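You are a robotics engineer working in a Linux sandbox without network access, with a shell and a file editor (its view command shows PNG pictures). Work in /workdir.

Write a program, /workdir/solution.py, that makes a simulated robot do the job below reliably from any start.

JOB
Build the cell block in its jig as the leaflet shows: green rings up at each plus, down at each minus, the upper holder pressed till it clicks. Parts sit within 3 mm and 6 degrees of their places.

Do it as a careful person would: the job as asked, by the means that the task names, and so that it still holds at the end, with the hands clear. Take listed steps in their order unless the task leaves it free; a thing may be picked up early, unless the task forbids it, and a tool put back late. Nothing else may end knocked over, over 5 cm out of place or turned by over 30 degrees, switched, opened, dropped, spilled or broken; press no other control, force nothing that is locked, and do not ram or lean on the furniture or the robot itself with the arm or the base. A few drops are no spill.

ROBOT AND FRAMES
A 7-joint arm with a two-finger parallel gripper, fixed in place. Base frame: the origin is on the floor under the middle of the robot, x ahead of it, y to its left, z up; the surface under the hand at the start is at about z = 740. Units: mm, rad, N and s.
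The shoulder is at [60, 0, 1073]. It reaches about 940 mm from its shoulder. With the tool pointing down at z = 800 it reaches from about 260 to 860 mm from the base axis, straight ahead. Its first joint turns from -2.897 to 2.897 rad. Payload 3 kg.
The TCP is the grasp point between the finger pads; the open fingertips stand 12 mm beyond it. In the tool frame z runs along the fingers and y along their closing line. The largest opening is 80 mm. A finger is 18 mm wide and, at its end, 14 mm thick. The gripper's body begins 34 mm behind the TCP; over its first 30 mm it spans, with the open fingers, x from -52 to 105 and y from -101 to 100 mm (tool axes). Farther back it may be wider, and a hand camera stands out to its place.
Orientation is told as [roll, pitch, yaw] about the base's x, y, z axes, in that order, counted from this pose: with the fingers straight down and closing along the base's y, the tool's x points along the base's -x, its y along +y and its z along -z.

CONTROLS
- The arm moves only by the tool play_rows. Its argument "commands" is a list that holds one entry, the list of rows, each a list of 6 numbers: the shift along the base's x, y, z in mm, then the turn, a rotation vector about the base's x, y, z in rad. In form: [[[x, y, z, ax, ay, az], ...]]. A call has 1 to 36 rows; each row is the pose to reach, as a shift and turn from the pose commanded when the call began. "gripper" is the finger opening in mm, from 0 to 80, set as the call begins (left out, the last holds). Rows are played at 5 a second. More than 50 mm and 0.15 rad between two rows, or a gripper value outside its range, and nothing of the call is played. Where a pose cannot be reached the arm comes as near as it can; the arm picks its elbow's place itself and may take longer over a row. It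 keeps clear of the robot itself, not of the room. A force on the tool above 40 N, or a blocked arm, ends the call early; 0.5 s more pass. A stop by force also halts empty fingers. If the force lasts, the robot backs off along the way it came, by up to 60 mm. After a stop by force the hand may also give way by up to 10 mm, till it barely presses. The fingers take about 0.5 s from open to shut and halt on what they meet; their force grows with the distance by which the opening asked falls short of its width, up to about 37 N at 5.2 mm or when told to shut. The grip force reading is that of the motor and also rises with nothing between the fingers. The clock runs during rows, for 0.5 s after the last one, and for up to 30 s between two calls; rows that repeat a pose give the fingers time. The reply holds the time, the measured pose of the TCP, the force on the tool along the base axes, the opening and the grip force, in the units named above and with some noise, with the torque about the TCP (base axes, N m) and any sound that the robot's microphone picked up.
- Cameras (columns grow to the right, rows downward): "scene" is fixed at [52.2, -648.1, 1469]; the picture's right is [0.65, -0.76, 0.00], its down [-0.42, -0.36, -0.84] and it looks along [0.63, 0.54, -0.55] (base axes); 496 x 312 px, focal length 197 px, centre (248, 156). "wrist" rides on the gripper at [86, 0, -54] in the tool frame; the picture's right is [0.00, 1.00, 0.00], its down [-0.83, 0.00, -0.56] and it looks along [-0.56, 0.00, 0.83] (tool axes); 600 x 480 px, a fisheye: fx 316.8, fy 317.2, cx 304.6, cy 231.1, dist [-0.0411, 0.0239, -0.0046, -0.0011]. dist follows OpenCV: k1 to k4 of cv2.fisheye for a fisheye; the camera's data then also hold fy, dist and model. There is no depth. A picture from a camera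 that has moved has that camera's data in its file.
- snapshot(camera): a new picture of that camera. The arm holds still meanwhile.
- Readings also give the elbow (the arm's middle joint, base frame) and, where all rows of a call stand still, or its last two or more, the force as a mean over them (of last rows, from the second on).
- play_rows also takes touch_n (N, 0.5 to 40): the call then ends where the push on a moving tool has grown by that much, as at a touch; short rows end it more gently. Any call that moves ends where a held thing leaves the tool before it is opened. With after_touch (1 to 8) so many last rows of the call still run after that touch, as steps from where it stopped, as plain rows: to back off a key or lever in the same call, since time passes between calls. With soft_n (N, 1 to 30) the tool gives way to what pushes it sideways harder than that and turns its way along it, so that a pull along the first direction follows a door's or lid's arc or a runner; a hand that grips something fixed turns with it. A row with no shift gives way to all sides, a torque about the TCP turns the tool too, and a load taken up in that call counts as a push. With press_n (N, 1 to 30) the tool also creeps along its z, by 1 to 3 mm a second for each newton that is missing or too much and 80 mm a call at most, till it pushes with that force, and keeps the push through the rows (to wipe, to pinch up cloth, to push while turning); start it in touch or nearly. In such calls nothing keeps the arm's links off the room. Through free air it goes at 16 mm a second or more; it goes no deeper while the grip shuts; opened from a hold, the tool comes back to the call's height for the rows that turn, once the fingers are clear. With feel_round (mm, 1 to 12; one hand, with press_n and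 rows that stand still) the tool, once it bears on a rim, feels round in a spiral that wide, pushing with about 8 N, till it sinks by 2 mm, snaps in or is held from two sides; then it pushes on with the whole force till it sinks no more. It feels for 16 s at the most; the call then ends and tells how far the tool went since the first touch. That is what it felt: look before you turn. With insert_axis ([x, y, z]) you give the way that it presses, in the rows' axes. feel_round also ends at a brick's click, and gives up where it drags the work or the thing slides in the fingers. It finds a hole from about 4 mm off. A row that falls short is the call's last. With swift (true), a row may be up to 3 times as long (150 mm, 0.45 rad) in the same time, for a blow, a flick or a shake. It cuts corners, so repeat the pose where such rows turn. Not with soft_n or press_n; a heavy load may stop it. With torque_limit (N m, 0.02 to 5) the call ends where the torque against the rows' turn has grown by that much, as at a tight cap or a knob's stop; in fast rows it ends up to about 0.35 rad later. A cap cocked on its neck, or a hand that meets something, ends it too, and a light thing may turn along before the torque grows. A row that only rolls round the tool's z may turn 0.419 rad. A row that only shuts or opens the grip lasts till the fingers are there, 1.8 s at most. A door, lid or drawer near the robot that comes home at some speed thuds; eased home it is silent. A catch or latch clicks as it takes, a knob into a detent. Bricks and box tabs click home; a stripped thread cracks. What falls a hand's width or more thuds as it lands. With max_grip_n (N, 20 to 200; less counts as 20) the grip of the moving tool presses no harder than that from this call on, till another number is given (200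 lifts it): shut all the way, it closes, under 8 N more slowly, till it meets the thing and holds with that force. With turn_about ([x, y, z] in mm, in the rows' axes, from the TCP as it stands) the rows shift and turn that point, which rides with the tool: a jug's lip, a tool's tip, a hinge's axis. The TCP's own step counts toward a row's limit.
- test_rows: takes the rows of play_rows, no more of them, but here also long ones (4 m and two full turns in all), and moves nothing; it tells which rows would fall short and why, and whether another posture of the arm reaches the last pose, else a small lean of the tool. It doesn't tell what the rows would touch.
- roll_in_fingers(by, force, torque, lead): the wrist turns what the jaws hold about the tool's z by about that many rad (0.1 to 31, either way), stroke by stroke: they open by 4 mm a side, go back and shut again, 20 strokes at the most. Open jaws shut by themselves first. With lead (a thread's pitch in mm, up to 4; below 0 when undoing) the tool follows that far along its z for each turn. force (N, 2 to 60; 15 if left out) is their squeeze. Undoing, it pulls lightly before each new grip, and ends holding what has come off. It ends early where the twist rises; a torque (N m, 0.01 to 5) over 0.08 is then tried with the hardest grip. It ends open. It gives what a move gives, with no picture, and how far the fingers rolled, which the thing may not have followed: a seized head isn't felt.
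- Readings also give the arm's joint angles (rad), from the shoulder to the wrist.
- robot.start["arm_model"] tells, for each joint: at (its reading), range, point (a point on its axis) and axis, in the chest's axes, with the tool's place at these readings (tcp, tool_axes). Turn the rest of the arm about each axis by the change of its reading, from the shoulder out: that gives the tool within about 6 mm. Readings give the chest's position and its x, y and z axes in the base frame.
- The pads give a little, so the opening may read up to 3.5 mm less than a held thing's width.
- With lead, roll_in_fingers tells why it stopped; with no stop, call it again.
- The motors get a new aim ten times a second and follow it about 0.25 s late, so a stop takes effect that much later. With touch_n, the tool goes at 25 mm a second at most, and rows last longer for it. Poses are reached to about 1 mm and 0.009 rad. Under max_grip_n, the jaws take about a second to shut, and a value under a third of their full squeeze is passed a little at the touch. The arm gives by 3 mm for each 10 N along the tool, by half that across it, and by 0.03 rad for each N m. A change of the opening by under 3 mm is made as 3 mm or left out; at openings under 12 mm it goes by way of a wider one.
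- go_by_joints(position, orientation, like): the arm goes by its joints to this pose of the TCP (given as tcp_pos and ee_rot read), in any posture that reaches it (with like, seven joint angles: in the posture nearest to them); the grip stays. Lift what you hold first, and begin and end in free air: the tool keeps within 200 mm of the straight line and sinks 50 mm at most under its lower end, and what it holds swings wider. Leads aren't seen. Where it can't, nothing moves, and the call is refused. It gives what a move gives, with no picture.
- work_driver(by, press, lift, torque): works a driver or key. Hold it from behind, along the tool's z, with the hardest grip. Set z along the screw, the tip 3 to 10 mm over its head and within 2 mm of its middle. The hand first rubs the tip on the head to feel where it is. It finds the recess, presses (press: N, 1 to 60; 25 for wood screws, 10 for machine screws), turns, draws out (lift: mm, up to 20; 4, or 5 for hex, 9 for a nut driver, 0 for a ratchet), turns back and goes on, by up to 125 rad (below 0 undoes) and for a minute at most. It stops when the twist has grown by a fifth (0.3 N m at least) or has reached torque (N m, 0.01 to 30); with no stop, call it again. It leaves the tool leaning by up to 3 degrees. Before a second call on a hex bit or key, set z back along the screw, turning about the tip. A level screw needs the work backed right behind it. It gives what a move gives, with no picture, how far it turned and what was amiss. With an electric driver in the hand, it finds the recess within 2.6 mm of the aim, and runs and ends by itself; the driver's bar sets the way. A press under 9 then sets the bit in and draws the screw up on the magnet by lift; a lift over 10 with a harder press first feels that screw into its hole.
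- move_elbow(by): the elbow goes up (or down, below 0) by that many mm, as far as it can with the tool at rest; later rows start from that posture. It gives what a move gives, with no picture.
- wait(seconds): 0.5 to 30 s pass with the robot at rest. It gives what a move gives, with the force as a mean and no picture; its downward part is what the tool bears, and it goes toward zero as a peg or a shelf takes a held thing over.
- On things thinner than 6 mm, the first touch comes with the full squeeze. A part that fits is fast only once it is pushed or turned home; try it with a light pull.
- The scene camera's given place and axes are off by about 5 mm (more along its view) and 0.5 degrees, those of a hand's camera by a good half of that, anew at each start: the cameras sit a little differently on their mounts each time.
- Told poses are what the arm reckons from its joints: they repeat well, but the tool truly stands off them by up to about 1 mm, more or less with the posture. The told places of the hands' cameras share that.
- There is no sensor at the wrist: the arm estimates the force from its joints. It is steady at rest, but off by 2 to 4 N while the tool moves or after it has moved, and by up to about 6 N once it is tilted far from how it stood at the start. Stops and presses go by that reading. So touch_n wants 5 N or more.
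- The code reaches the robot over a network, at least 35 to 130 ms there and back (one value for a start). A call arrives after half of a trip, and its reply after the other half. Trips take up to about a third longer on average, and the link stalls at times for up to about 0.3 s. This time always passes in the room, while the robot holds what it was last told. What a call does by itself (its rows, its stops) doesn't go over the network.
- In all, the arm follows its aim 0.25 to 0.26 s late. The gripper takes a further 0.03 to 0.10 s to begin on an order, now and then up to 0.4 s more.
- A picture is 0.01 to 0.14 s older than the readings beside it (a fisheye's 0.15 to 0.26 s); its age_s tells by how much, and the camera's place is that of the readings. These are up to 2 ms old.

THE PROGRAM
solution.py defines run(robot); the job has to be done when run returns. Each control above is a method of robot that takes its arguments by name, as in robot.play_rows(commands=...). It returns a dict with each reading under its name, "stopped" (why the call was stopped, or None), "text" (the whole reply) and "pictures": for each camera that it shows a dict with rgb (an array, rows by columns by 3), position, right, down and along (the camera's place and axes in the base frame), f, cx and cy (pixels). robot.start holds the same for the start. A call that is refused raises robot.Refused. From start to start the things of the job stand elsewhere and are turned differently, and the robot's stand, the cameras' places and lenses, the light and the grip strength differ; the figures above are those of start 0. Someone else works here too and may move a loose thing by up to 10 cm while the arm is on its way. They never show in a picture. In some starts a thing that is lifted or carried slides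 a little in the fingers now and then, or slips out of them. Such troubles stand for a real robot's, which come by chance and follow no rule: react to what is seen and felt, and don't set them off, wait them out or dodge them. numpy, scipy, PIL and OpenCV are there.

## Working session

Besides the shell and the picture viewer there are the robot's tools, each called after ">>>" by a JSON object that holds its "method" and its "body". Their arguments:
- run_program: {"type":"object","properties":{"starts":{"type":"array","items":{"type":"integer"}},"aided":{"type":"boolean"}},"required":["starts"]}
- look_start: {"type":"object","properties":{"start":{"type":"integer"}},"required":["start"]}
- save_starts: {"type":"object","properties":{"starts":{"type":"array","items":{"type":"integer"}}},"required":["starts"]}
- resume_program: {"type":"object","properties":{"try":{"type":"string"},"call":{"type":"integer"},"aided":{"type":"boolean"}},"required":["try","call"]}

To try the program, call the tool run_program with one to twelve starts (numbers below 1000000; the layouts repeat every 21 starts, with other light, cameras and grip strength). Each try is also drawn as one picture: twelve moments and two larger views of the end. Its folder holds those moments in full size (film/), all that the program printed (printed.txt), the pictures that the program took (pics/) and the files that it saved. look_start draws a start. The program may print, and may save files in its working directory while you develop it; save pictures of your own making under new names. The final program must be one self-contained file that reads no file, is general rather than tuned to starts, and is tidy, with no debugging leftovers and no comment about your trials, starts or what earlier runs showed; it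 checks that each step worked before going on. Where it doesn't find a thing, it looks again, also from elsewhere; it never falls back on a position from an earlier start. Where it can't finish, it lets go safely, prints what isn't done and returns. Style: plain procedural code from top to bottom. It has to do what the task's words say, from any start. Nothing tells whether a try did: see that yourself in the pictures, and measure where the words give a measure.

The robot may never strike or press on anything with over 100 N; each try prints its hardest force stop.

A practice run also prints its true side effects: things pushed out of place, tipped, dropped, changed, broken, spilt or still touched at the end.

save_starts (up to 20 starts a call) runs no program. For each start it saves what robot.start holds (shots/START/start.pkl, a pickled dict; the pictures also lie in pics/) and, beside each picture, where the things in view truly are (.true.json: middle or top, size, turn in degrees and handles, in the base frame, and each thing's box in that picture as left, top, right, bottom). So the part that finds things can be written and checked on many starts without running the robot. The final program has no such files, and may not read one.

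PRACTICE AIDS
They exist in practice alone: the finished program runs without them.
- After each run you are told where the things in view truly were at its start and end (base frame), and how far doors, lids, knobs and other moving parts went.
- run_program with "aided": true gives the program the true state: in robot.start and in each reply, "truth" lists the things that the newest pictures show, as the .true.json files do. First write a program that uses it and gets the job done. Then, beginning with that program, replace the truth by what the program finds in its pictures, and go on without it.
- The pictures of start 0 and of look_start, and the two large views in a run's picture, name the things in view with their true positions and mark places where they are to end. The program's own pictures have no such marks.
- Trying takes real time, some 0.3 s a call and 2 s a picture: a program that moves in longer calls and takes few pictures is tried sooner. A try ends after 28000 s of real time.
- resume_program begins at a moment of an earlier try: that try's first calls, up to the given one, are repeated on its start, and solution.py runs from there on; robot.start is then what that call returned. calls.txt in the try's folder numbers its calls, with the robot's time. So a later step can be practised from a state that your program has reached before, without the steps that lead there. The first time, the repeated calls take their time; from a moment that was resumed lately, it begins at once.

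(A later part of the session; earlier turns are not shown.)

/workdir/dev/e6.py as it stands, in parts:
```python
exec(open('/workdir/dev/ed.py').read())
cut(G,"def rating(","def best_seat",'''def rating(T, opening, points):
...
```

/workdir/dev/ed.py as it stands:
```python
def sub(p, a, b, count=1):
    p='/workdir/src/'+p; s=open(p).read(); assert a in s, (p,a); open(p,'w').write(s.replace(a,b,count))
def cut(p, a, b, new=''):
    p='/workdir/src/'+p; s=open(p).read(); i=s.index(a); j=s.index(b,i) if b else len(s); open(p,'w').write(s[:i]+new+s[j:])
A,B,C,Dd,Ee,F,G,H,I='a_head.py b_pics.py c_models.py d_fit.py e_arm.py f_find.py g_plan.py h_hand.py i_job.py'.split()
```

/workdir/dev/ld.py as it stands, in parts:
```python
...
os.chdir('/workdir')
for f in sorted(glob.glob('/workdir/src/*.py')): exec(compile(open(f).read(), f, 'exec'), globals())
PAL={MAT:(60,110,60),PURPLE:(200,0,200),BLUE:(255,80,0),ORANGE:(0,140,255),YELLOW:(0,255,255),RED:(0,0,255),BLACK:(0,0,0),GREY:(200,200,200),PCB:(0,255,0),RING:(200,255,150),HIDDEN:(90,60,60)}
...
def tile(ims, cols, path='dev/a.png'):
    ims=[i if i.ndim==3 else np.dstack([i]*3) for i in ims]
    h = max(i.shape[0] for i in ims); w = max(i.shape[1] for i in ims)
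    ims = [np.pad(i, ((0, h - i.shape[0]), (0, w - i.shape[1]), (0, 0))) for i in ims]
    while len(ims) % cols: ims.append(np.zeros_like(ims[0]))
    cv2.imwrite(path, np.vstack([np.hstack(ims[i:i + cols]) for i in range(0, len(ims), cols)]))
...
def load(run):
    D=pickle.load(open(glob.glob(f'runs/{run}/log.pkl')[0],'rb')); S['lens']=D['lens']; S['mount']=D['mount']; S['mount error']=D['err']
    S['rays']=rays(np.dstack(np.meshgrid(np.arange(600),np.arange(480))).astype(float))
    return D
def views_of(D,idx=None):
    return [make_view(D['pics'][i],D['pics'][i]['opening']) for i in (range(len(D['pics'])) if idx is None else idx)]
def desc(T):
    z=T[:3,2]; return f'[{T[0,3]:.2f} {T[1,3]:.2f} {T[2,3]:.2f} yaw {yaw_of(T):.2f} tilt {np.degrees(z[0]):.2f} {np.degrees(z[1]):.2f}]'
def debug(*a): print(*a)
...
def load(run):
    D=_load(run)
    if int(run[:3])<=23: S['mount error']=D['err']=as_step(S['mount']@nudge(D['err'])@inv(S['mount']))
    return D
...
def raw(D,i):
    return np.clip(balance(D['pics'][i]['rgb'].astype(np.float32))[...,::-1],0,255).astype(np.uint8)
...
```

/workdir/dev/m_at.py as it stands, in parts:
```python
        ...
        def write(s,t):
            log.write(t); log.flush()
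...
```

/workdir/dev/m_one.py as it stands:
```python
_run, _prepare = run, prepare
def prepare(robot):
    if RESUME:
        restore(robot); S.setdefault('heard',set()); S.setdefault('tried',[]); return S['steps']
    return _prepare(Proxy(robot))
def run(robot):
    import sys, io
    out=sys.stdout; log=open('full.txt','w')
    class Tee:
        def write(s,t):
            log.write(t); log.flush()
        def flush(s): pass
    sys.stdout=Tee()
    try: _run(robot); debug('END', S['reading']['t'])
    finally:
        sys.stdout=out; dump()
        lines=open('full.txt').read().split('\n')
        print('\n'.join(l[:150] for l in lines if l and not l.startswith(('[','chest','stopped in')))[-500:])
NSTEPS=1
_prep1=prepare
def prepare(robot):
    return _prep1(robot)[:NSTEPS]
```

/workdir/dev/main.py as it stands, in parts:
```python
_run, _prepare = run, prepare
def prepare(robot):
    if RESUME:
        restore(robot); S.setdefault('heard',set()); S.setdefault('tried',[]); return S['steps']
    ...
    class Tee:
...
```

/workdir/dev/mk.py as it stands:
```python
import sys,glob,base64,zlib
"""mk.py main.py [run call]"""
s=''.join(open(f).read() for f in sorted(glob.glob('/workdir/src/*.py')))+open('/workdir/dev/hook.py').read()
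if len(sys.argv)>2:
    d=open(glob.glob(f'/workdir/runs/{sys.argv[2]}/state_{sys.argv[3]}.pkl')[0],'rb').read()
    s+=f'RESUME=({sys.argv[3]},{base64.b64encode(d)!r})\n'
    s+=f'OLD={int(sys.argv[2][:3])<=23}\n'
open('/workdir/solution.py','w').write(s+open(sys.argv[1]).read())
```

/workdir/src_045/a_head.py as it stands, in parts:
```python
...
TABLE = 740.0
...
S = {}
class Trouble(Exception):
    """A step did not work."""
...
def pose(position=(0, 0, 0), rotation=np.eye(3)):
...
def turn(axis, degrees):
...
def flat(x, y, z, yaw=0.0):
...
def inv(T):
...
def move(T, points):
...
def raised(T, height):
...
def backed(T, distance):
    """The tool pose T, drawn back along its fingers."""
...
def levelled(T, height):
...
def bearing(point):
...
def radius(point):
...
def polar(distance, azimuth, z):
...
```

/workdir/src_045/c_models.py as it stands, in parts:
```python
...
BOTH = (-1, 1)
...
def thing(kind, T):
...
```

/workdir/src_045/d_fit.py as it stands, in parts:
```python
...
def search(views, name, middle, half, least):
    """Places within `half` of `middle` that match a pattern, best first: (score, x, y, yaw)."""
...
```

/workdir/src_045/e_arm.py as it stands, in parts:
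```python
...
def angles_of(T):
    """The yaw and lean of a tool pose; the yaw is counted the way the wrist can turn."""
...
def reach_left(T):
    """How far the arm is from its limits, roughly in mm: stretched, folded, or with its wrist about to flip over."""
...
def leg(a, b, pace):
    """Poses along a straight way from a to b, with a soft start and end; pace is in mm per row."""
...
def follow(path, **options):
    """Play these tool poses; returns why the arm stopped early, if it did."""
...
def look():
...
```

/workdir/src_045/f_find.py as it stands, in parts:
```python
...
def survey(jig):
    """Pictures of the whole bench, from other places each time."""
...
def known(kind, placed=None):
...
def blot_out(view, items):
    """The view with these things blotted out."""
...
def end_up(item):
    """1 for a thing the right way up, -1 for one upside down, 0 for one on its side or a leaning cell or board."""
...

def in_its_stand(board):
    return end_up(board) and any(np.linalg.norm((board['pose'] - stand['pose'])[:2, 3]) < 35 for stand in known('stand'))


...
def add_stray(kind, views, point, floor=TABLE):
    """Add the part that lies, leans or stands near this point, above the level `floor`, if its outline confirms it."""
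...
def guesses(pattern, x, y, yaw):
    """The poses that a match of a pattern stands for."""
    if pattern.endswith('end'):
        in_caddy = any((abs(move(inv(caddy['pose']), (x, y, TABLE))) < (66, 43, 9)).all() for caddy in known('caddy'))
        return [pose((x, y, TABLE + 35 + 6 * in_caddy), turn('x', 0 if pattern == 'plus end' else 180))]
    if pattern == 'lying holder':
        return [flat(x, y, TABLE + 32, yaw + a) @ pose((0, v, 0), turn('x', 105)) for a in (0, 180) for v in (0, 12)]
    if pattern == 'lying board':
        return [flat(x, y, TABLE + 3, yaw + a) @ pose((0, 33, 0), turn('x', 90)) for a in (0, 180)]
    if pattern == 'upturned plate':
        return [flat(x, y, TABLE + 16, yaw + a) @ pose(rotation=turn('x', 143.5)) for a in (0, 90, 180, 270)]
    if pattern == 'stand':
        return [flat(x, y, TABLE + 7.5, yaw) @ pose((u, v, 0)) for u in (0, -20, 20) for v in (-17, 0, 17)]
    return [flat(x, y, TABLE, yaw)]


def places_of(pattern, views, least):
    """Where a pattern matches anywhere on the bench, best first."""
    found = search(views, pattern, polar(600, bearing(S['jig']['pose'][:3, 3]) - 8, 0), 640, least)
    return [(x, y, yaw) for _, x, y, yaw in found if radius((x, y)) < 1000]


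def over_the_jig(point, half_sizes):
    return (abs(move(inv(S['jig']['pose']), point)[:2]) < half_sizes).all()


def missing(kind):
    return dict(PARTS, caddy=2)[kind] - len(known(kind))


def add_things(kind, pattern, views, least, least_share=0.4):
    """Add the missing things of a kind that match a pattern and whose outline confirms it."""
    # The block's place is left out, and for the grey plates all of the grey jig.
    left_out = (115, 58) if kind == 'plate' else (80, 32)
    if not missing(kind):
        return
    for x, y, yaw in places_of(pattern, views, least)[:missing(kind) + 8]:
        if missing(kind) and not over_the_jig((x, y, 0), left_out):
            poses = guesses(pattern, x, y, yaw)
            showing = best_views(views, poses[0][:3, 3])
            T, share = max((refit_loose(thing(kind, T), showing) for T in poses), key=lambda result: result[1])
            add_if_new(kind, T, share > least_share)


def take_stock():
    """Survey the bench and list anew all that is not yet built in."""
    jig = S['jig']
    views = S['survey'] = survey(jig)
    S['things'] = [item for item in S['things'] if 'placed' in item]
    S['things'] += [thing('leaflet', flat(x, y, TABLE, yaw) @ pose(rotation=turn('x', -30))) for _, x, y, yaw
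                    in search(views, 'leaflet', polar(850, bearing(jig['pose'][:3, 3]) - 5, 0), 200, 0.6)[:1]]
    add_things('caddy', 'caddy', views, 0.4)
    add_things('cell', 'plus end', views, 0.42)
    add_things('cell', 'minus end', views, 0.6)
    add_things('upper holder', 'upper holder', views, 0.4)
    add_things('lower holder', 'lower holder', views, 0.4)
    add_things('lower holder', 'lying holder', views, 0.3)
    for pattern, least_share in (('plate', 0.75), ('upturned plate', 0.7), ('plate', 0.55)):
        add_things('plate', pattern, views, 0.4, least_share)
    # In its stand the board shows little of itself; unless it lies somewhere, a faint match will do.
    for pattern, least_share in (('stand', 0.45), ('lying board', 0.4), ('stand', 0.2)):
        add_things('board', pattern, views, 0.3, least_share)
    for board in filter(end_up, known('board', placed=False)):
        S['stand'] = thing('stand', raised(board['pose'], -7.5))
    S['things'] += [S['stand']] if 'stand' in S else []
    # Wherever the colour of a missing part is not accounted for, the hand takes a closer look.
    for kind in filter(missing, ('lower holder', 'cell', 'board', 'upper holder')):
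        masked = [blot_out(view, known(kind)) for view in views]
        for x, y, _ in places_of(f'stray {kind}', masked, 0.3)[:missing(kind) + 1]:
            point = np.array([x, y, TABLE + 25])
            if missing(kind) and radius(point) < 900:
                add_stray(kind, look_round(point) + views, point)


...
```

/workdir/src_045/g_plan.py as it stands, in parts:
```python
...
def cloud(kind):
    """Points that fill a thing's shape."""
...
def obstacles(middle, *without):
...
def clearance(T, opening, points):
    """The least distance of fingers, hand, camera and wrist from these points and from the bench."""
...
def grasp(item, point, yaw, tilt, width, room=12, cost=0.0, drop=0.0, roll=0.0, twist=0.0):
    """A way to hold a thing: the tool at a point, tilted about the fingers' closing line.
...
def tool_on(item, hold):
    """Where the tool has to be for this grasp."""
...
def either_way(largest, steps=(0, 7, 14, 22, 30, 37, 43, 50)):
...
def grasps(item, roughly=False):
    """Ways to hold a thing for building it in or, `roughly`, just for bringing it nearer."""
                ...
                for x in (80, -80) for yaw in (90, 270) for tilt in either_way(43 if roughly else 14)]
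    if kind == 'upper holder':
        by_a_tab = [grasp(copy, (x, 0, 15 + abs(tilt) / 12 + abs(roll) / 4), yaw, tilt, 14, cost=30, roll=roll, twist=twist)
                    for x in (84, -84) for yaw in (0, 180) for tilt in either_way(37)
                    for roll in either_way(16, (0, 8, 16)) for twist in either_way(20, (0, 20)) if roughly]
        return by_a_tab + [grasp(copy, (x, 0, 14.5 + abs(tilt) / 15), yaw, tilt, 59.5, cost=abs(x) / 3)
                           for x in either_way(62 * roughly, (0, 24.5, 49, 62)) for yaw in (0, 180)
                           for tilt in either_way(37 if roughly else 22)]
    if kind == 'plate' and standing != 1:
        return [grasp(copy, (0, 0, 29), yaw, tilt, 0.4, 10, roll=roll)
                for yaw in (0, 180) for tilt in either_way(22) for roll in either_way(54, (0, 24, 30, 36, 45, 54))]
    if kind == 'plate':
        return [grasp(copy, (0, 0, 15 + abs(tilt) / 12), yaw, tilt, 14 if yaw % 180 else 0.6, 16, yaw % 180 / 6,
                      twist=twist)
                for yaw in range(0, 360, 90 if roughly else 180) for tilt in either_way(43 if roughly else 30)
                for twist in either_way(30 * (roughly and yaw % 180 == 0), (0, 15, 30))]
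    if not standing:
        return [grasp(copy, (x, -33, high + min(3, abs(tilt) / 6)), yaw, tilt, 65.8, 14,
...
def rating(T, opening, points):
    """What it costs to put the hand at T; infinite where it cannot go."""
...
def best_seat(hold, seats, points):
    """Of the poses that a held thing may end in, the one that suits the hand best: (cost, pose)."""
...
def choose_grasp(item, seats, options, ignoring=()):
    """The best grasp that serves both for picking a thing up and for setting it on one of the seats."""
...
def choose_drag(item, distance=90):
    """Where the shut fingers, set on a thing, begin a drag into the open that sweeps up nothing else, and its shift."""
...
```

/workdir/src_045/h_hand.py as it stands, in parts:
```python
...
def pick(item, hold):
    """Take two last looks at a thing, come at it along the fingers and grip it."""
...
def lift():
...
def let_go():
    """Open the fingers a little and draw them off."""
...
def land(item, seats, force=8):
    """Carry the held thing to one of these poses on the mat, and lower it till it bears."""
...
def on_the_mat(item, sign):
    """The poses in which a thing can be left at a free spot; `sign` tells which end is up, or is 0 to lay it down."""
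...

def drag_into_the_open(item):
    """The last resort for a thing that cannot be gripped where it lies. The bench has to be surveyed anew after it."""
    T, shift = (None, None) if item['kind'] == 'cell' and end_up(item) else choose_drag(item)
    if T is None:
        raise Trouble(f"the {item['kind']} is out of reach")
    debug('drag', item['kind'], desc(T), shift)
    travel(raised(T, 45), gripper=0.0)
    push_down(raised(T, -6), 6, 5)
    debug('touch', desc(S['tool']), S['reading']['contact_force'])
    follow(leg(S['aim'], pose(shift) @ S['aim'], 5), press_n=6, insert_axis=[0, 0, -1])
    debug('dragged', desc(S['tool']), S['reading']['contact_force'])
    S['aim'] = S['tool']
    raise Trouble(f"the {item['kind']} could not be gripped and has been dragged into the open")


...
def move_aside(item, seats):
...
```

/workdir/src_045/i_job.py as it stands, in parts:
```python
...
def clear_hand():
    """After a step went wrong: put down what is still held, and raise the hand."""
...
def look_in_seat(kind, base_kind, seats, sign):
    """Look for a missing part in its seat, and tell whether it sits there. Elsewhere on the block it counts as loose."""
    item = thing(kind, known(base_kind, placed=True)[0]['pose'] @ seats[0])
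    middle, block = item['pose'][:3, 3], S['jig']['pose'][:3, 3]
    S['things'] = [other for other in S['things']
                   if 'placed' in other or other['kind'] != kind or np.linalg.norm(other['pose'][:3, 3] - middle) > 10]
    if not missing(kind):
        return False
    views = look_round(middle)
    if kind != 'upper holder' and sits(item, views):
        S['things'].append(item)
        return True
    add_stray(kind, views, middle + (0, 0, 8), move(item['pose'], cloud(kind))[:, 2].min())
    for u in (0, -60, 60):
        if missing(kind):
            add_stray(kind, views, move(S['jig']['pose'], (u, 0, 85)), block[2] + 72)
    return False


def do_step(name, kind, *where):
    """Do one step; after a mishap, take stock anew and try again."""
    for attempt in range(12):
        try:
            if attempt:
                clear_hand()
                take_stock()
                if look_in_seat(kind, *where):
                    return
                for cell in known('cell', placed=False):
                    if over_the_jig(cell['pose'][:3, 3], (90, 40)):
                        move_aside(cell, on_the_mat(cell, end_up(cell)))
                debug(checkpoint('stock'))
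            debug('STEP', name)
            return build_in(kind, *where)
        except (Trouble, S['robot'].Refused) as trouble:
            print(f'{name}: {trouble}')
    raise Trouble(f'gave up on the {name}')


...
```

View /workdir/dev/a.png

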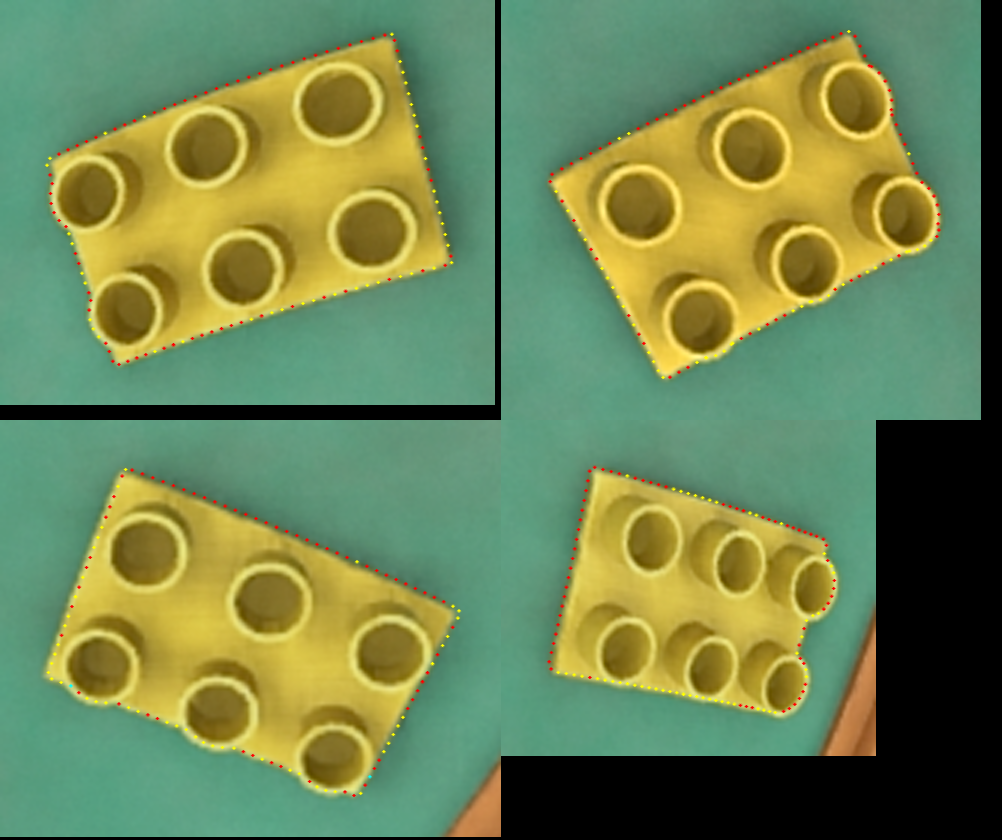

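```bash
cd /workdir && cat > /tmp/e.py <<'E'
exec(open('/workdir/dev/ed.py').read())
sub(G,"""    if kind == 'plate' and standing != 1:
""","""    if kind == 'caddy':
        return [grasp(copy, (x, y, 23.5), yaw, side * tilt, 28, 6)
                for x in (46, -46) for y in (23, -23) for yaw in (0, 180) for side in BOTH for tilt in (30, 37, 43, 50)]
    if kind == 'plate' and standing != 1:
""")
s=open('/workdir/src/'+G).read()
s+='''

def rake_poses(item, caddy, overlap, shift):
    """Poses in which a caddy, sloping away from the robot, overlaps a thing's top and can be drawn back by `shift`."""
    body = move(item['pose'], cloud(item['kind']))
    top = np.r_[body[body[:, 2] > body[:, 2].max() - 3, :2].mean(0), body[:, 2].max()]
    others = cKDTree(obstacles(top, item, caddy))
    poses = [flat(*top, bearing(top) + heading) @ pose(rotation=turn('y', slope)) @ flat(overlap - 66, aside, 0, yaw)
             for heading in (0, -15, 15) for slope in (12, 20) for aside in (0, -25, 25) for yaw in (0, 180)]
    steps = np.vstack([np.linspace((0, 0, 0), end, 6) for end in (shift, (0, 0, 120))])
    return [T for T in poses if move(T, cloud('caddy'))[:, 2].min() > TABLE + 1
            and others.query(move(T, cloud('caddy')) + steps[:, None])[0].min() > 8]


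def choose_rake(item, shift):
    """The emptiest caddy that reaches over a thing, the grasp for it and the poses in which it does."""
    for caddy, overlap in product(sorted(known('caddy'), key=lambda caddy: len(cells_in(caddy))), (45, 35, 25, 15, 5)):
        seats = rake_poses(item, caddy, overlap, shift)
        hold = choose_grasp(caddy, seats, grasps(caddy), cells_in(caddy)) if seats and end_up(caddy) == 1 else None
        if hold is not None:
            return caddy, hold, seats
    raise Trouble(f"the {item['kind']} is out of reach")
'''
open('/workdir/src/'+G,'w').write(s)
sub(F,"""def in_its_stand(board):""","""def within(item, point, half_sizes):
    \"\"\"Whether, seen from above, a point lies in a rectangle round a thing's middle.\"\"\"
    return (abs(move(inv(item['pose']), point)[:2]) < half_sizes).all()


def cells_in(caddy):
    return [cell for cell in known('cell') if within(caddy, cell['pose'][:3, 3], (66, 43))]


def in_its_stand(board):""")
sub(F,"""        in_caddy = any((abs(move(inv(caddy['pose']), (x, y, TABLE))) < (66, 43, 9)).all() for caddy in known('caddy'))
""","""        in_caddy = any(within(caddy, (x, y, TABLE), (66, 43)) for caddy in known('caddy'))
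""")
cut(F,"def over_the_jig(","def missing(")
sub(F,"not over_the_jig((x, y, 0), left_out)","not within(S['jig'], (x, y, TABLE), left_out)")
sub(I,"over_the_jig(cell['pose'][:3, 3], (90, 40))","within(S['jig'], cell['pose'][:3, 3], (90, 40))")
sub(F,'''    """Where a pattern matches anywhere on the bench, best first."""
    found = search(views, pattern, polar(600, bearing(S['jig']['pose'][:3, 3]) - 8, 0), 640, least)
    return [(x, y, yaw) for _, x, y, yaw in found if radius((x, y)) < 1000]
''','''    """Where a pattern matches anywhere on the bench but in the leaflet's pictures, best first."""
    found = search(views, pattern, polar(600, bearing(S['jig']['pose'][:3, 3]) - 8, 0), 640, least)
    pages = [thing('leaflet', levelled(leaflet['pose'], TABLE) @ pose((0, 215, 0))) for leaflet in known('leaflet')]
    return [(x, y, yaw) for _, x, y, yaw in found
            if radius((x, y)) < 1000 and not any(within(page, (x, y, TABLE), (210, 200)) for page in pages)]
''')
sub(F,"""            if missing(kind) and radius(point) < 900:
""","""            if missing(kind):
""")
cut(H,"def drag_into_the_open(item):","    debug('drag'",'''def rake_in(item):
    """Draw a thing from beyond the fingers' reach with an empty caddy, and put the caddy back."""
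    middle = item['pose'][:3, 3]
    shift = polar(min(radius(middle) - 60, 820), bearing(middle), middle[2]) - middle
    caddy, hold, seats = choose_rake(item, shift)
    home = levelled(caddy['pose'], TABLE)
    for cell in cells_in(caddy):
        move_aside(cell, on_the_mat(cell, end_up(cell)))
    debug('rake', item['kind'], desc(item['pose']), desc(tool_on(caddy, hold)), len(seats))
    pick(caddy, hold)
    lift()
    try:
        land(caddy, seats)
        debug('raking', desc(caddy['pose']), desc(S['tool']), look() and S['reading']['contact_force'])
        follow(leg(S['aim'], pose(shift) @ S['aim'], 4))
        debug('raked', desc(S['tool']), look() and S['reading']['contact_force'])
    finally:
        if S['held'] is caddy:
            lift()
            land(caddy, [home])
            let_go()


def drag_into_the_open(item):
    """The last resort for a thing that cannot be gripped where it lies. The bench has to be surveyed anew after it."""
    T, shift = (None, None) if item['kind'] == 'cell' and end_up(item) else choose_drag(item)
    if T is None and radius(item['pose'][:3, 3]) > 840:
        rake_in(item)
        raise Trouble(f"the {item['kind']} was out of reach and has been raked in")
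    if T is None:
        raise Trouble(f"there is no way to get at the {item['kind']}")
''')
E
python /tmp/e.py && cat > dev/t93.py <<'E'
exec(open('dev/ld.py').read())
import zlib
D=load('045_start79')
st=pickle.loads(zlib.decompress(open('runs/045_start79/state_510.pkl','rb').read())); S.update(st)
item=known('plate',placed=False)[0]; p=item['pose'][:3,3].copy()
for r in (900,930,950,970,990):
    item['pose'][:3,3]=polar(r,bearing(p),p[2]); m=item['pose'][:3,3]
    shift=polar(min(r-60,820),bearing(m),m[2])-m; t=time.time()
    try:
        c,h,seats=choose_rake(item,shift); cost,seat=best_seat(h,seats,obstacles(m,c))
        print(r,desc(c['pose']),angles_of(tool_on(c,h)),inv(h['grip'])[:3,3],len(seats),round(cost),desc(seat),move(inv(seat),m+(0,0,20)),radius((seat@inv(h['grip']))[:3,3]),round(time.time()-t,1))
    except Trouble as e: print(r,e,time.time()-t)
D=load('045_start75')
st=pickle.loads(zlib.decompress(open('runs/045_start75/state_367.pkl','rb').read())); S.update(st)
V=views_of(D,range(77,86))
masked=[blot_out(v,known('cell')) for v in V]
P=places_of('stray cell',masked,.3); print(P)
for x,y,_ in P[:2]: add_stray('cell',V,np.array([x,y,765.]))
for item in known('cell',placed=False):
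    m=item['pose'][:3,3]; print(desc(item['pose']),radius(m))
    c,h,seats=choose_rake(item,polar(820,bearing(m),m[2])-m); cost,seat=best_seat(h,seats,obstacles(m,c))
    print(desc(c['pose']),angles_of(tool_on(c,h)),inv(h['grip'])[:3,3],len(seats),round(cost),desc(seat),move(inv(seat),m+(0,0,10)))
E
python dev/t93.py
```

```text
900 the plate is out of reach 13.800994873046875
930 the plate is out of reach 14.15568995475769
950 the plate is out of reach 14.18540334701538
970 the plate is out of reach 16.260891675949097
990 the plate is out of reach 13.431906461715698
[(np.float64(980.2801489646201), np.float64(-221.61087709689295), np.float64(0.0))]
stray [ 980.28 -221.61  765.  ] cell [978.63 -221.51 757.49 yaw -48.35 tilt -40.61 -38.46] [0.39, 0.47, 0.46, 0.46, 0.51, 0.49]
[978.63 -221.51 757.49 yaw -48.35 tilt -40.61 -38.46] 944.9621020227466Traceback (most recent call last):
  File "/workdir/dev/t93.py", line 21, in <module>
    c,h,seats=choose_rake(item,polar(820,bearing(m),m[2])-m); cost,seat=best_seat(h,seats,obstacles(m,c))
              ~~~~~~~~~~~^^^^^^^^^^^^^^^^^^^^^^^^^^^^^^^^^^^
  File "/workdir/src/g_plan.py", line 207, in choose_rake
    raise Trouble(f"the {item['kind']} is out of reach")
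Trouble: the cell is out of reach
```

```bash
cd /workdir && cat > dev/t94.py <<'E'
exec(open('dev/ld.py').read())
import zlib
D=load('045_start79')
st=pickle.loads(zlib.decompress(open('runs/045_start79/state_510.pkl','rb').read())); S.update(st)
item=known('plate',placed=False)[0]; m=item['pose'][:3,3].copy()
shift=polar(820,bearing(m),m[2])-m
for c in known('caddy'):
  here=obstacles(c['pose'][:3,3],c); ev=np.vstack([here,move(c['pose'],cloud('caddy'))])
  for ov in (45,25,5):
    seats=rake_poses(item,c,ov,shift); print(ov,len(seats))
  seats=rake_poses(item,c,25,shift)
  for h in grasps(c)[:32]:
    T=tool_on(c,h); way=[T]+[raised(backed(T,45),z) for z in (0,15,30)]
    if inv(h['grip'])[0,3]*inv(h['grip'])[0,2]>0: continue
    print(inv(h['grip'])[:3,3],angles_of(T),round(rating(T,h['opening'],here),1),np.array([clearance(U,h['opening'],ev) for U in way]),best_seat(h,seats,obstacles(m,c))[0] if seats else None, max(reach_left(s@inv(h['grip'])) for s in seats) if seats else None)
E
python dev/t94.py | cut -c1-170
```

```text
45 36
25 36
5 36
[46.  23.  23.5] [ 92.27 -29.98  -1.19] 4.6 [ 0. 12. 12. 12.] inf -2.7960378162740653
[46.  23.  23.5] [ 92.27 -36.97  -1.47] 4.6 [ 0. 12. 12. 12.] 5.611743651261326 13.178161620104333
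[46.  23.  23.5] [ 92.27 -42.97  -1.71] 4.6 [ 0. 12. 12. 12.] 5.558524856186729 24.18598941215089
[46.  23.  23.5] [ 92.27 -49.96  -1.98] 4.6 [ 0. 12. 12. 12.] 5.558524856186729 33.62886557310742
[46.  23.  23.5] [-87.73 -29.98  -1.19] 7.4 [ 0. 12. 12. 12.] inf -2.7960378162740653
[46.  23.  23.5] [-87.73 -36.97  -1.47] inf [-44.92  12.    12.    12.  ] 4.054923015405341 13.178161620104333
[46.  23.  23.5] [-87.73 -42.97  -1.71] inf [-87.75  11.8   10.5   12.  ] 3.562722967699846 24.18598941215089
[46.  23.  23.5] [-87.73 -49.96  -1.98] inf [-135.1   -19.39    9.12    6.07] 3.536666254132552 33.62886557310742
[ 46.  -23.   23.5] [ 92.27 -29.98  -1.19] 4.6 [ 0. 12. 12. 12.] inf -2.7960378162739516
[ 46.  -23.   23.5] [ 92.27 -36.97  -1.47] 4.6 [ 0. 12. 12. 12.] 6.05492301540534 13.17816162010422
[ 46.  -23.   23.5] [ 92.27 -42.97  -1.71] 4.6 [ 0. 12. 12. 12.] 5.562722967699845 24.185989412151002
[ 46.  -23.   23.5] [ 92.27 -49.96  -1.98] 4.6 [ 0. 12. 12. 12.] 5.536666254132553 33.62886557310742
[ 46.  -23.   23.5] [-87.73 -29.98  -1.19] 7.4 [ 0. 12. 12. 12.] inf -2.7960378162739516
[ 46.  -23.   23.5] [-87.73 -36.97  -1.47] inf [-44.92  12.    12.    12.  ] 3.6117436512613272 13.17816162010422
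[ 46.  -23.   23.5] [-87.73 -42.97  -1.71] inf [-87.75  12.    12.    12.  ] 3.5585248561867284 24.185989412151002
[ 46.  -23.   23.5] [-87.73 -49.96  -1.98] inf [-135.1   -19.39   12.     12.  ] 3.5585248561867284 33.62886557310742
45 36
25 36
5 36
[46.  23.  23.5] [ 97.91 -29.71  -4.13] inf [ 0. 12. 12. 12.] inf -2.7960378162740653
[46.  23.  23.5] [ 97.91 -36.65  -5.09] inf [ 0. 12. 12. 12.] 5.611743651261326 13.178161620104333
[46.  23.  23.5] [ 97.91 -42.59  -5.92] inf [ 0. 12. 12. 12.] 5.558524856186729 24.18598941215089
[46.  23.  23.5] [ 97.91 -49.52  -6.88] inf [ 0. 12. 12. 12.] 5.558524856186729 33.62886557310742
[46.  23.  23.5] [-82.09 -29.71  -4.13] inf [-2.08 12.   12.   12.  ] inf -2.7960378162740653
[46.  23.  23.5] [-82.09 -36.65  -5.09] inf [-54.01  12.    12.    12.  ] 4.054923015405341 13.178161620104333
[46.  23.  23.5] [-82.09 -42.59  -5.92] inf [-96.84   2.91  12.    12.  ] 3.562722967699846 24.18598941215089
[46.  23.  23.5] [-82.09 -49.52  -6.88] inf [-144.18  -28.48    1.03   12.  ] 3.536666254132552 33.62886557310742
[ 46.  -23.   23.5] [ 97.91 -29.71  -4.13] inf [ 0. 12. 12. 12.] inf -2.7960378162739516
[ 46.  -23.   23.5] [ 97.91 -36.65  -5.09] inf [ 0. 12. 12. 12.] 6.05492301540534 13.17816162010422
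[ 46.  -23.   23.5] [ 97.91 -42.59  -5.92] inf [ 0. 12. 12. 12.] 5.562722967699845 24.185989412151002
[ 46.  -23.   23.5] [ 97.91 -49.52  -6.88] inf [ 0. 12. 12. 12.] 5.536666254132553 33.62886557310742
[ 46.  -23.   23.5] [-82.09 -29.71  -4.13] inf [-2.08 12.   12.   12.  ] inf -2.7960378162739516
[ 46.  -23.   23.5] [-82.09 -36.65  -5.09] inf [-54.01  12.    12.    12.  ] 3.6117436512613272 13.17816162010422
[ 46.  -23.   23.5] [-82.09 -42.59  -5.92] inf [-96.84   3.31  12.    12.  ] 3.5585248561867284 24.185989412151002
[ 46.  -23.   23.5] [-82.09 -49.52  -6.88] inf [-144.18  -28.48    1.07   12.  ] 3.5585248561867284 33.62886557310742
```

```bash
cd /workdir && cat > /tmp/e.py <<'E'
exec(open('/workdir/dev/ed.py').read())
sub(G,"""        return [grasp(copy, (x, y, 23.5), yaw, side * tilt, 28, 6)
                for x in (46, -46) for y in (23, -23) for yaw in (0, 180) for side in BOTH for tilt in (30, 37, 43, 50)]
""","""        return [grasp(copy, (x, 0, 23), yaw, tilt, 74) for x in (46, -46) for yaw in (0, 180) for tilt in either_way(50)]
""")
E
python /tmp/e.py; python dev/t93.py
```

```text
900 [686.64 -217.08 741.31 yaw 92.27 tilt 0.00 0.00] [ 92.27 -29.98  -1.19] [46.  0. 23.] 36 6 [889.87 -292.78 764.32 yaw 145.22 tilt 9.78 -6.80] [-21.38   0.78   0.08] 841.2907454731047 0.9
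930 [686.64 -217.08 741.31 yaw 92.27 tilt 0.00 0.00] [ 92.27 -36.97  -1.47] [46.  0. 23.] 36 6 [903.83 -323.49 764.32 yaw 145.22 tilt 9.78 -6.80] [-21.38 -24.22   0.08] 864.7143277040502 0.9
950 [686.64 -217.08 741.31 yaw 92.27 tilt 0.00 0.00] [ 92.27 -49.96  -1.98] [46.  0. 23.] 36 6 [922.64 -330.28 764.32 yaw 145.22 tilt 9.78 -6.80] [-21.38 -24.22   0.08] 884.7133917783918 0.9
970 [686.64 -217.08 741.31 yaw 92.27 tilt 0.00 0.00] [ 92.27 -49.96  -1.98] [46.  0. 23.] 36 6 [925.39 -325.90 768.48 yaw 145.22 tilt 9.78 -6.80] [-41.38 -24.22   0.08] 885.783292975193 3.0
990 [686.64 -217.08 741.31 yaw 92.27 tilt 0.00 0.00] [ 92.27 -49.96  -1.98] [46.  0. 23.] 36 6 [928.14 -321.53 772.64 yaw 145.22 tilt 9.78 -6.80] [-61.38 -24.22   0.08] 886.8821841197877 5.2
[(np.float64(980.2801489646201), np.float64(-221.61087709689295), np.float64(0.0))]
stray [ 980.28 -221.61  765.  ] cell [978.63 -221.51 757.49 yaw -48.35 tilt -40.61 -38.46] [0.39, 0.47, 0.46, 0.46, 0.51, 0.49]
[978.63 -221.51 757.49 yaw -48.35 tilt -40.61 -38.46] 944.9621020227466
[713.14 384.48 742.07 yaw 80.61 tilt 0.00 0.00] [80.61 29.6  -4.89] [-46.   0.  23.] 36 21 [926.65 -216.36 781.49 yaw -0.06 tilt 11.91 -0.01] [53.77 -5.09 -2.89]
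```

```bash
cd /workdir && python dev/mk.py dev/m_one.py 045_start79 510
```

```text
(no output)
```

>>> {"method": "resume_program", "body": {"try": "045_start79", "call": 510}}

```text
start 79: the program ran to its end; ended at 1142 s after 93 calls; force stops 0; side effects: none; picture: runs/046_start79/film.png
truly, at the start (base frame, mm): black lower holder middle [729.0, 205.0, 776.0], turned 70.0 degrees; green sensing board middle [719.0, 525.0, 781.0], turned 3.0 degrees; banded cell middle [846.0, -150.0, 775.0], turned -70.0 degrees; banded cell middle [540.0, -213.0, 775.0], turned 101.0 degrees; banded cell middle [711.0, -264.0, 781.0], turned 116.0 degrees; banded cell middle [665.0, -266.0, 781.0], turned 69.0 degrees; banded cell middle [779.0, -136.0, 775.0], turned 82.0 degrees; banded cell middle [623.0, 267.0, 775.0], turned 136.0 degrees; banded cell middle [662.0, -174.0, 781.0], turned -119.0 degrees; banded cell middle [739.0, 339.0, 781.0], turned -160.0 degrees; banded cell middle [807.0, 439.0, 775.0], turned 57.0 degrees; banded cell middle [553.0, 378.0, 775.0], turned -70.0 degrees; banded cell middle [688.0, 379.0, 781.0], turned 59.0 degrees; banded cell middle [727.0, 430.0, 781.0], turned 12.0 degrees; tabbed nickel plate middle [651.0, -400.0, 750.0], turned -165.0 degrees; tabbed nickel plate middle [912.0, -197.0, 750.0], turned 85.0 degrees
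truly, at the end (base frame, mm): black lower holder middle [595.0, 99.0, 786.0], turned 90.0 degrees; banded cell middle [578.0, 38.0, 788.0], turned -14.0 degrees; banded cell middle [613.0, 38.0, 788.0], turned 87.0 degrees; tabbed nickel plate middle [597.0, 148.0, 835.0], turned -90.0 degrees; tabbed nickel plate middle [597.0, 99.0, 835.0], turned 90.0 degrees; tabbed nickel plate middle [597.0, 50.0, 835.0], turned -89.0 degrees; blue upper holder middle [596.0, 99.0, 821.0], turned 90.0 degrees; yellow cell caddy middle [687.0, -220.0, 752.0], turned -88.0 degrees; leaflet middle [966.0, 150.0, 873.0], turned -93.0 degrees; yellow cell caddy middle [711.0, 382.0, 752.0], turned -82.0 degrees
nickel plate 3: the plate was out of reach and has been raked in
The cell block is built.
```

```bash
cd /workdir && cut -c1-190 runs/046_start79/full.txt | head -30; cat > dev/t95.py <<'E'
exec(open('dev/ld.py').read())
D=load(sys.argv[1]); tile([raw(D,int(i)) for i in sys.argv[2:]],2)
E
python dev/t95.py 046_start79 3 4; python dev/mk.py dev/m_one.py 045_start75 367
```

```text
[510 p-1] CHECKPOINT 
[510 p-1] STEP nickel plate 3
[512 p0] base [-0.09 -0.11  0.79  0.    0.    0.02] 0.99
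[512 p0] rake plate [954.04 -322.47 739.96 yaw 81.56 tilt 0.00 0.00] [684.81 -171.12 764.31 yaw -87.73 tilt 1.74 -43.86] 36
[514 p1] locate caddy [ 0.73 -0.13 -0.18] 0.95
[516 p2] locate caddy [ 0.31 -0.38 -0.58] 0.86
[516 p2] locate caddy [-0.15  0.03  0.  ] 0.86
[519 p2] pick caddy [-0.21 -0.2  -0.33  0.27 -0.04 -0.08] width 74.7 33.0
[525 p2] landed [ 1.51 -0.6  -0.45 -0.01  0.66  0.16] [-0.4, -0.8, 2.5]
[526 p3] raking [923.04 -330.42 764.32 yaw 145.22 tilt 9.78 -6.80] [890.80 -307.30 797.80 yaw -34.98 tilt 29.36 -20.41] [-0.4, -0.8, 2.5]
[528 p4] raked [767.00 -262.70 795.20 yaw -34.93 tilt 29.00 -20.39] [-0.3, -1.3, -0.5]
[533 p4] landed [ 1.58 -0.71 -1.46  0.11 -0.06 -0.09] [-1.3, -1.8, 0.4]
nickel plate 3: the plate was out of reach and has been raked in
[556 p13] CHECKPOINT stock
[556 p13] STEP nickel plate 3
[558 p13] straight [0.614, -0.197, 0.024, 2.435, 0.003, 0.902, -0.003] [-0.21  0.02 -0.7 ]
[560 p14] base [-0.18  0.19  0.72  0.    0.   -0.05] 0.99
[560 p14] nearer plate [ 847.06 -280.05  741.16] [170.52  -3.62 -21.7 ] [ 0. -0.  0.] [485.01 364.64 740.  ]
[562 p15] locate plate [ 0.71 -0.71 -0.4 ] 0.96
[564 p16] locate plate [-0.13  0.08  0.21] 0.88
[564 p16] locate plate [ 0.04 -0.03  0.04] 0.92
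[571 p16] pick plate [ 0.17 -0.26  0.33 -0.17  0.17 -0.  ] width 13.3 33.2
[581 p16] landed [-0.11 -0.48 -0.7   0.14 -0.34 -0.05] [-0.9, -0.9, 0.7]
[583 p16] PART plate [485.01 364.64 740.  ] [165.   0.   0.] [ 0. -0. 15.]
[585 p17] locate plate [2.01 1.62 0.7 ] 0.92
[587 p18] locate plate [ 0.19  0.09 -0.17] 0.94
[587 p18] locate plate [-0.15 -0.02 -0.14] 0.93
[590 p18] pick plate [ 0.17  0.09  0.09 -0.11  0.11 -0.11] width 0.7 33.3
[593 p19] grip [-1.05  0.23 -0.    0.09 -0.01  0.05] [0.96, 0.85, 0.79, 0.75, -0.12, -0.12, -0.12, 0.83, 0.79, 0.79, 0.84]
[593 p19] base [ 0.44 -0.13  0.64  0.    0.    0.1 ] 0.9
```

View /workdir/dev/a.png

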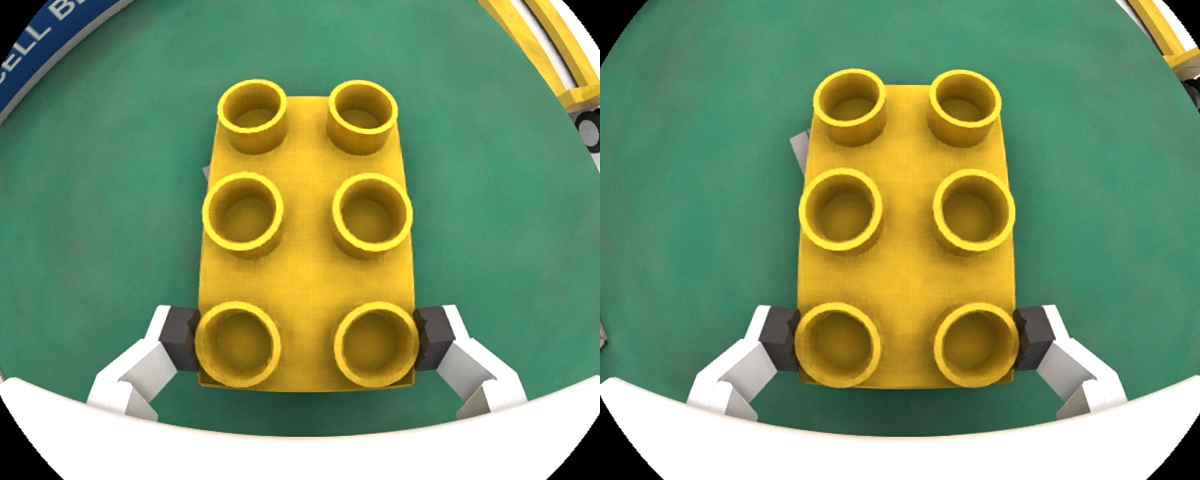

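>>> {"method": "resume_program", "body": {"try": "045_start75", "call": 367}}

```text
start 75: the program ran to its end; ended at 1259 s after 230 calls; force stops 0; side effects: none; picture: runs/047_start75/film.png
truly, at the start (base frame, mm): black lower holder middle [744.0, 199.0, 776.0], turned 136.0 degrees; green sensing board middle [671.0, 534.0, 781.0], turned -30.0 degrees; banded cell middle [873.0, -192.0, 775.0], turned 40.0 degrees; banded cell middle [681.0, -211.0, 781.0], turned -31.0 degrees; banded cell middle [724.0, -260.0, 781.0], turned 110.0 degrees; banded cell middle [678.0, -256.0, 781.0], turned 63.0 degrees; banded cell middle [762.0, -88.0, 775.0], turned 153.0 degrees; banded cell middle [500.0, 363.0, 775.0], turned -57.0 degrees; banded cell middle [685.0, -165.0, 781.0], turned -125.0 degrees; banded cell middle [729.0, 338.0, 781.0], turned -177.0 degrees; banded cell middle [736.0, 384.0, 781.0], turned 89.0 degrees; banded cell middle [559.0, 443.0, 775.0], turned 1.0 degrees; banded cell middle [690.0, 391.0, 781.0], turned 42.0 degrees; banded cell middle [743.0, 429.0, 781.0], turned -5.0 degrees; tabbed nickel plate middle [547.0, -186.0, 750.0], turned 179.0 degrees; tabbed nickel plate middle [809.0, -295.0, 750.0], turned -23.0 degrees
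truly, at the end (base frame, mm): black lower holder middle [596.0, 99.0, 786.0], turned 90.0 degrees; green sensing board middle [671.0, 534.0, 781.0], turned -30.0 degrees; banded cell middle [613.0, 161.0, 787.0], turned 176.0 degrees; banded cell middle [578.0, 112.0, 787.0], turned -47.0 degrees; banded cell middle [578.0, 136.0, 787.0], turned -148.0 degrees; banded cell middle [578.0, 87.0, 787.0], turned -177.0 degrees; banded cell middle [613.0, 63.0, 787.0], turned 168.0 degrees; banded cell middle [578.0, 62.0, 787.0], turned -102.0 degrees; banded cell middle [578.0, 38.0, 787.0], turned 28.0 degrees; banded cell middle [613.0, 87.0, 787.0], turned -150.0 degrees; banded cell middle [614.0, 111.0, 787.0], turned 102.0 degrees; banded cell middle [578.0, 161.0, 787.0], turned -44.0 degrees; banded cell middle [613.0, 38.0, 787.0], turned 71.0 degrees; banded cell middle [613.0, 136.0, 787.0], turned 22.0 degrees; tabbed nickel plate middle [547.0, -186.0, 750.0], turned 179.0 degrees; tabbed nickel plate middle [809.0, -295.0, 750.0], turned -23.0 degrees
minus cell in the near row, column 6: no cell was found
minus cell in the near row, column 6: the cell was out of reach and has been raked in
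minus cell in the near row, column 6: the cell was out of reach and has been raked in
minus cell in the near row, column 6: the cell could not be gripped and has been dragged into the open
The cell block is built.
```

```bash
cd /workdir && grep -v -E "\] (locate|grip|base|settled|CHECKPOINT|straight|STEP) " runs/047_start75/full.txt | cut -c1-190 | head -50
```

```text
minus cell in the near row, column 6: no cell was found
[396 p11] stray [ 980.28 -221.61  765.  ] cell [986.02 -224.63 750.33 yaw 146.00 tilt -32.04 -47.50] [0.32, 0.63, 0.24, 0.37, 0.53, 0.39]
[396 p11] rake cell [986.02 -224.63 750.33 yaw 146.00 tilt -32.04 -47.50] [706.42 -167.31 763.77 yaw -94.06 tilt -3.11 -43.78] 32
[403 p13] pick caddy [-0.31  0.46  0.13 -0.22  0.02 -0.05] width 74.8 29.2
[411 p13] landed [1.05 0.66 0.97 0.32 0.37 0.46] [-0.1, -2.3, 1.3]
[412 p14] raking [948.16 -247.65 765.15 yaw 150.59 tilt 10.38 -5.85] [913.90 -229.10 796.80 yaw -30.00 tilt 31.15 -17.19] [-0.1, -2.3, 1.3]
[414 p15] raked [783.90 -196.90 795.30 yaw -29.60 tilt 30.75 -17.07] [0.3, -0.9, -1.0]
[422 p15] landed [ 2.23 -0.07 -1.88  0.19 -0.11  0.04] [0.4, -2.4, -1.4]
minus cell in the near row, column 6: the cell was out of reach and has been raked in
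[451 p27] stray [ 932.28 -193.61  765.  ] cell [937.83 -195.91 750.49 yaw -34.64 tilt -32.53 -47.16] [0.34, 0.66, 0.28, 0.3, 0.53, 0.44]
[451 p27] rake cell [937.83 -195.91 750.49 yaw -34.64 tilt -32.53 -47.16] [705.93 -168.70 764.24 yaw -94.19 tilt -2.10 -28.57] 24
[459 p29] pick caddy [-0.07 -0.57 -0.13  0.    0.31  0.2 ] width 74.8 28.9
[464 p29] landed [0.4  0.38 0.4  0.08 0.31 0.12] [1.4, -0.9, 0.5]
[465 p30] raking [900.61 -219.39 765.48 yaw 151.61 tilt 10.48 -5.66] [865.40 -200.80 797.40 yaw -28.51 tilt 16.13 -8.63] [1.4, -0.9, 0.5]
[467 p31] raked [788.00 -182.70 796.60 yaw -28.40 tilt 16.18 -8.55] [1.1, 0.2, 1.4]
[473 p31] landed [ 0.67 -0.34 -1.72 -0.13 -0.29 -0.07] [-0.5, -0.5, -1.5]
minus cell in the near row, column 6: the cell was out of reach and has been raked in
[502 p43] stray [ 896.28 -175.61  765.  ] cell [900.39 -179.12 749.65 yaw -36.81 tilt -34.43 -45.79] [0.34, 0.69, 0.3, 0.32, 0.54, 0.47]
[504 p43] drag cell [877.00 -195.91 774.06 yaw 180.00 tilt 14.83 0.00] [-77.94  45.     0.  ]
[506 p43] touch [876.80 -195.60 773.50 yaw 179.89 tilt 14.73 -0.03] [2.8, 0.5, 1.0]
[507 p43] dragged [801.30 -152.80 754.60 yaw 179.83 tilt 15.23 -0.27] [4.9, -3.5, 6.1]
minus cell in the near row, column 6: the cell could not be gripped and has been dragged into the open
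[534 p55] stray [ 894.28 -157.61  765.  ] cell [888.04 -173.23 750.34 yaw 145.05 tilt -34.38 -45.83] [0.33, 0.73, 0.35, 0.33, 0.56, 0.49]
[534 p55] nearer cell [ 888.04 -173.23  750.34] [ 23.12   8.64 -20.23] [11.24 -0.   27.82] [516.64 389.21 750.32]
[543 p57] pick cell [-0.38  0.14  0.1   0.23  0.17  0.  ] width 20.0 29.5
[550 p58] landed [-1.07  0.17 -1.48  0.02  0.24 -0.27] [1.9, -1.1, -0.2]
[552 p58] nearer cell [516.64 389.21 750.32] [105.   -35.74  -9.58] [-0. -0.  0.] [516.64 389.21 775.  ]
[556 p60] propped cell [513.07 398.72 750.24 yaw -169.33 tilt 14.51 -55.42] 0.4805194805194805 0.9866666666666667
[563 p60] pick cell [ 0.59 -0.11 -0.33 -0.11 -0.39 -0.16] width 20.0 28.8
[571 p61] landed [-0.05 -0.44 -0.92  0.11  0.14  0.19] [2.8, -2.1, 2.7]
[573 p61] PART cell [516.64 389.21 775.  ] [75.  0.  0.] [ -0.    0.  -38.5]
[583 p63] pick cell [-0.25  0.1  -0.56 -0.11  0.17 -0.29] width 20.0 28.9
[590 p64] down [-0.33  0.3   0.48 -0.09  0.05  0.13] [-0.1, 0.8, -0.7]
[594 p65] placed [-0.12 -1.2   1.42] [ 0.  0. -0.] 0.96
The cell block is built.
[597 p65] END 1258.8
```

```bash
cd /workdir && grep -E "STEP (plus cell in the far row, column 1|upper holder)" runs/045_start85/full.txt runs/045_start78/full.txt; cat dev/main.py > dev/m_rake.py; cat >> dev/m_rake.py <<'E'
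_prep1=prepare
def prepare(robot):
    steps=_prep1(robot)
    S['survey']=survey(S['jig'])
    item=max(known(steps[0][1],placed=False),key=lambda t:radius(t['pose'][:3,3]))
    try: rake_in(item)
    except Trouble as e: print(e)
    clear_hand(); take_stock()
    for t in S['things']:
        if 'placed' not in t: debug(t['kind'],desc(t['pose']))
    return steps[:1]
E
n=$(grep -E "STEP plus cell in the far row, column 1" runs/045_start85/full.txt | head -1 | sed 's/\[\([0-9]*\) .*/\1/'); echo $n; python dev/mk.py dev/m_rake.py 045_start85 $n
```

```text
runs/045_start85/full.txt:[49 p18] STEP plus cell in the far row, column 1
runs/045_start85/full.txt:[352 p76] STEP upper holder
runs/045_start78/full.txt:[49 p18] STEP plus cell in the far row, column 1
runs/045_start78/full.txt:[382 p95] STEP upper holder
49
```

>>> {"method": "resume_program", "body": {"try": "045_start85", "call": 49}}

```text
start 85: the program ran to its end; ended at 404 s after 144 calls; force stops 0; side effects: none; picture: runs/048_start85/film.png
truly, at the start (base frame, mm): black lower holder middle [731.0, 200.0, 776.0], turned -85.0 degrees; green sensing board middle [556.0, 574.0, 781.0], turned 15.0 degrees; banded cell middle [931.0, -108.0, 775.0], turned 36.0 degrees; banded cell middle [722.0, -215.0, 781.0], turned -13.0 degrees; banded cell middle [778.0, -249.0, 781.0], turned 128.0 degrees; banded cell middle [733.0, -260.0, 781.0], turned 81.0 degrees; banded cell middle [802.0, -103.0, 775.0], turned 37.0 degrees; banded cell middle [582.0, 285.0, 775.0], turned 17.0 degrees; banded cell middle [712.0, -170.0, 781.0], turned -107.0 degrees; banded cell middle [725.0, 333.0, 781.0], turned -166.0 degrees; banded cell middle [698.0, 485.0, 775.0], turned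 104.0 degrees; banded cell middle [502.0, 427.0, 775.0], turned -50.0 degrees; banded cell middle [677.0, 377.0, 781.0], turned 53.0 degrees; banded cell middle [721.0, 425.0, 781.0], turned 6.0 degrees; tabbed nickel plate middle [472.0, -247.0, 750.0], turned 132.0 degrees; tabbed nickel plate middle [540.0, -350.0, 750.0], turned 101.0 degrees
truly, at the end (base frame, mm): 
The cell block is built.
```

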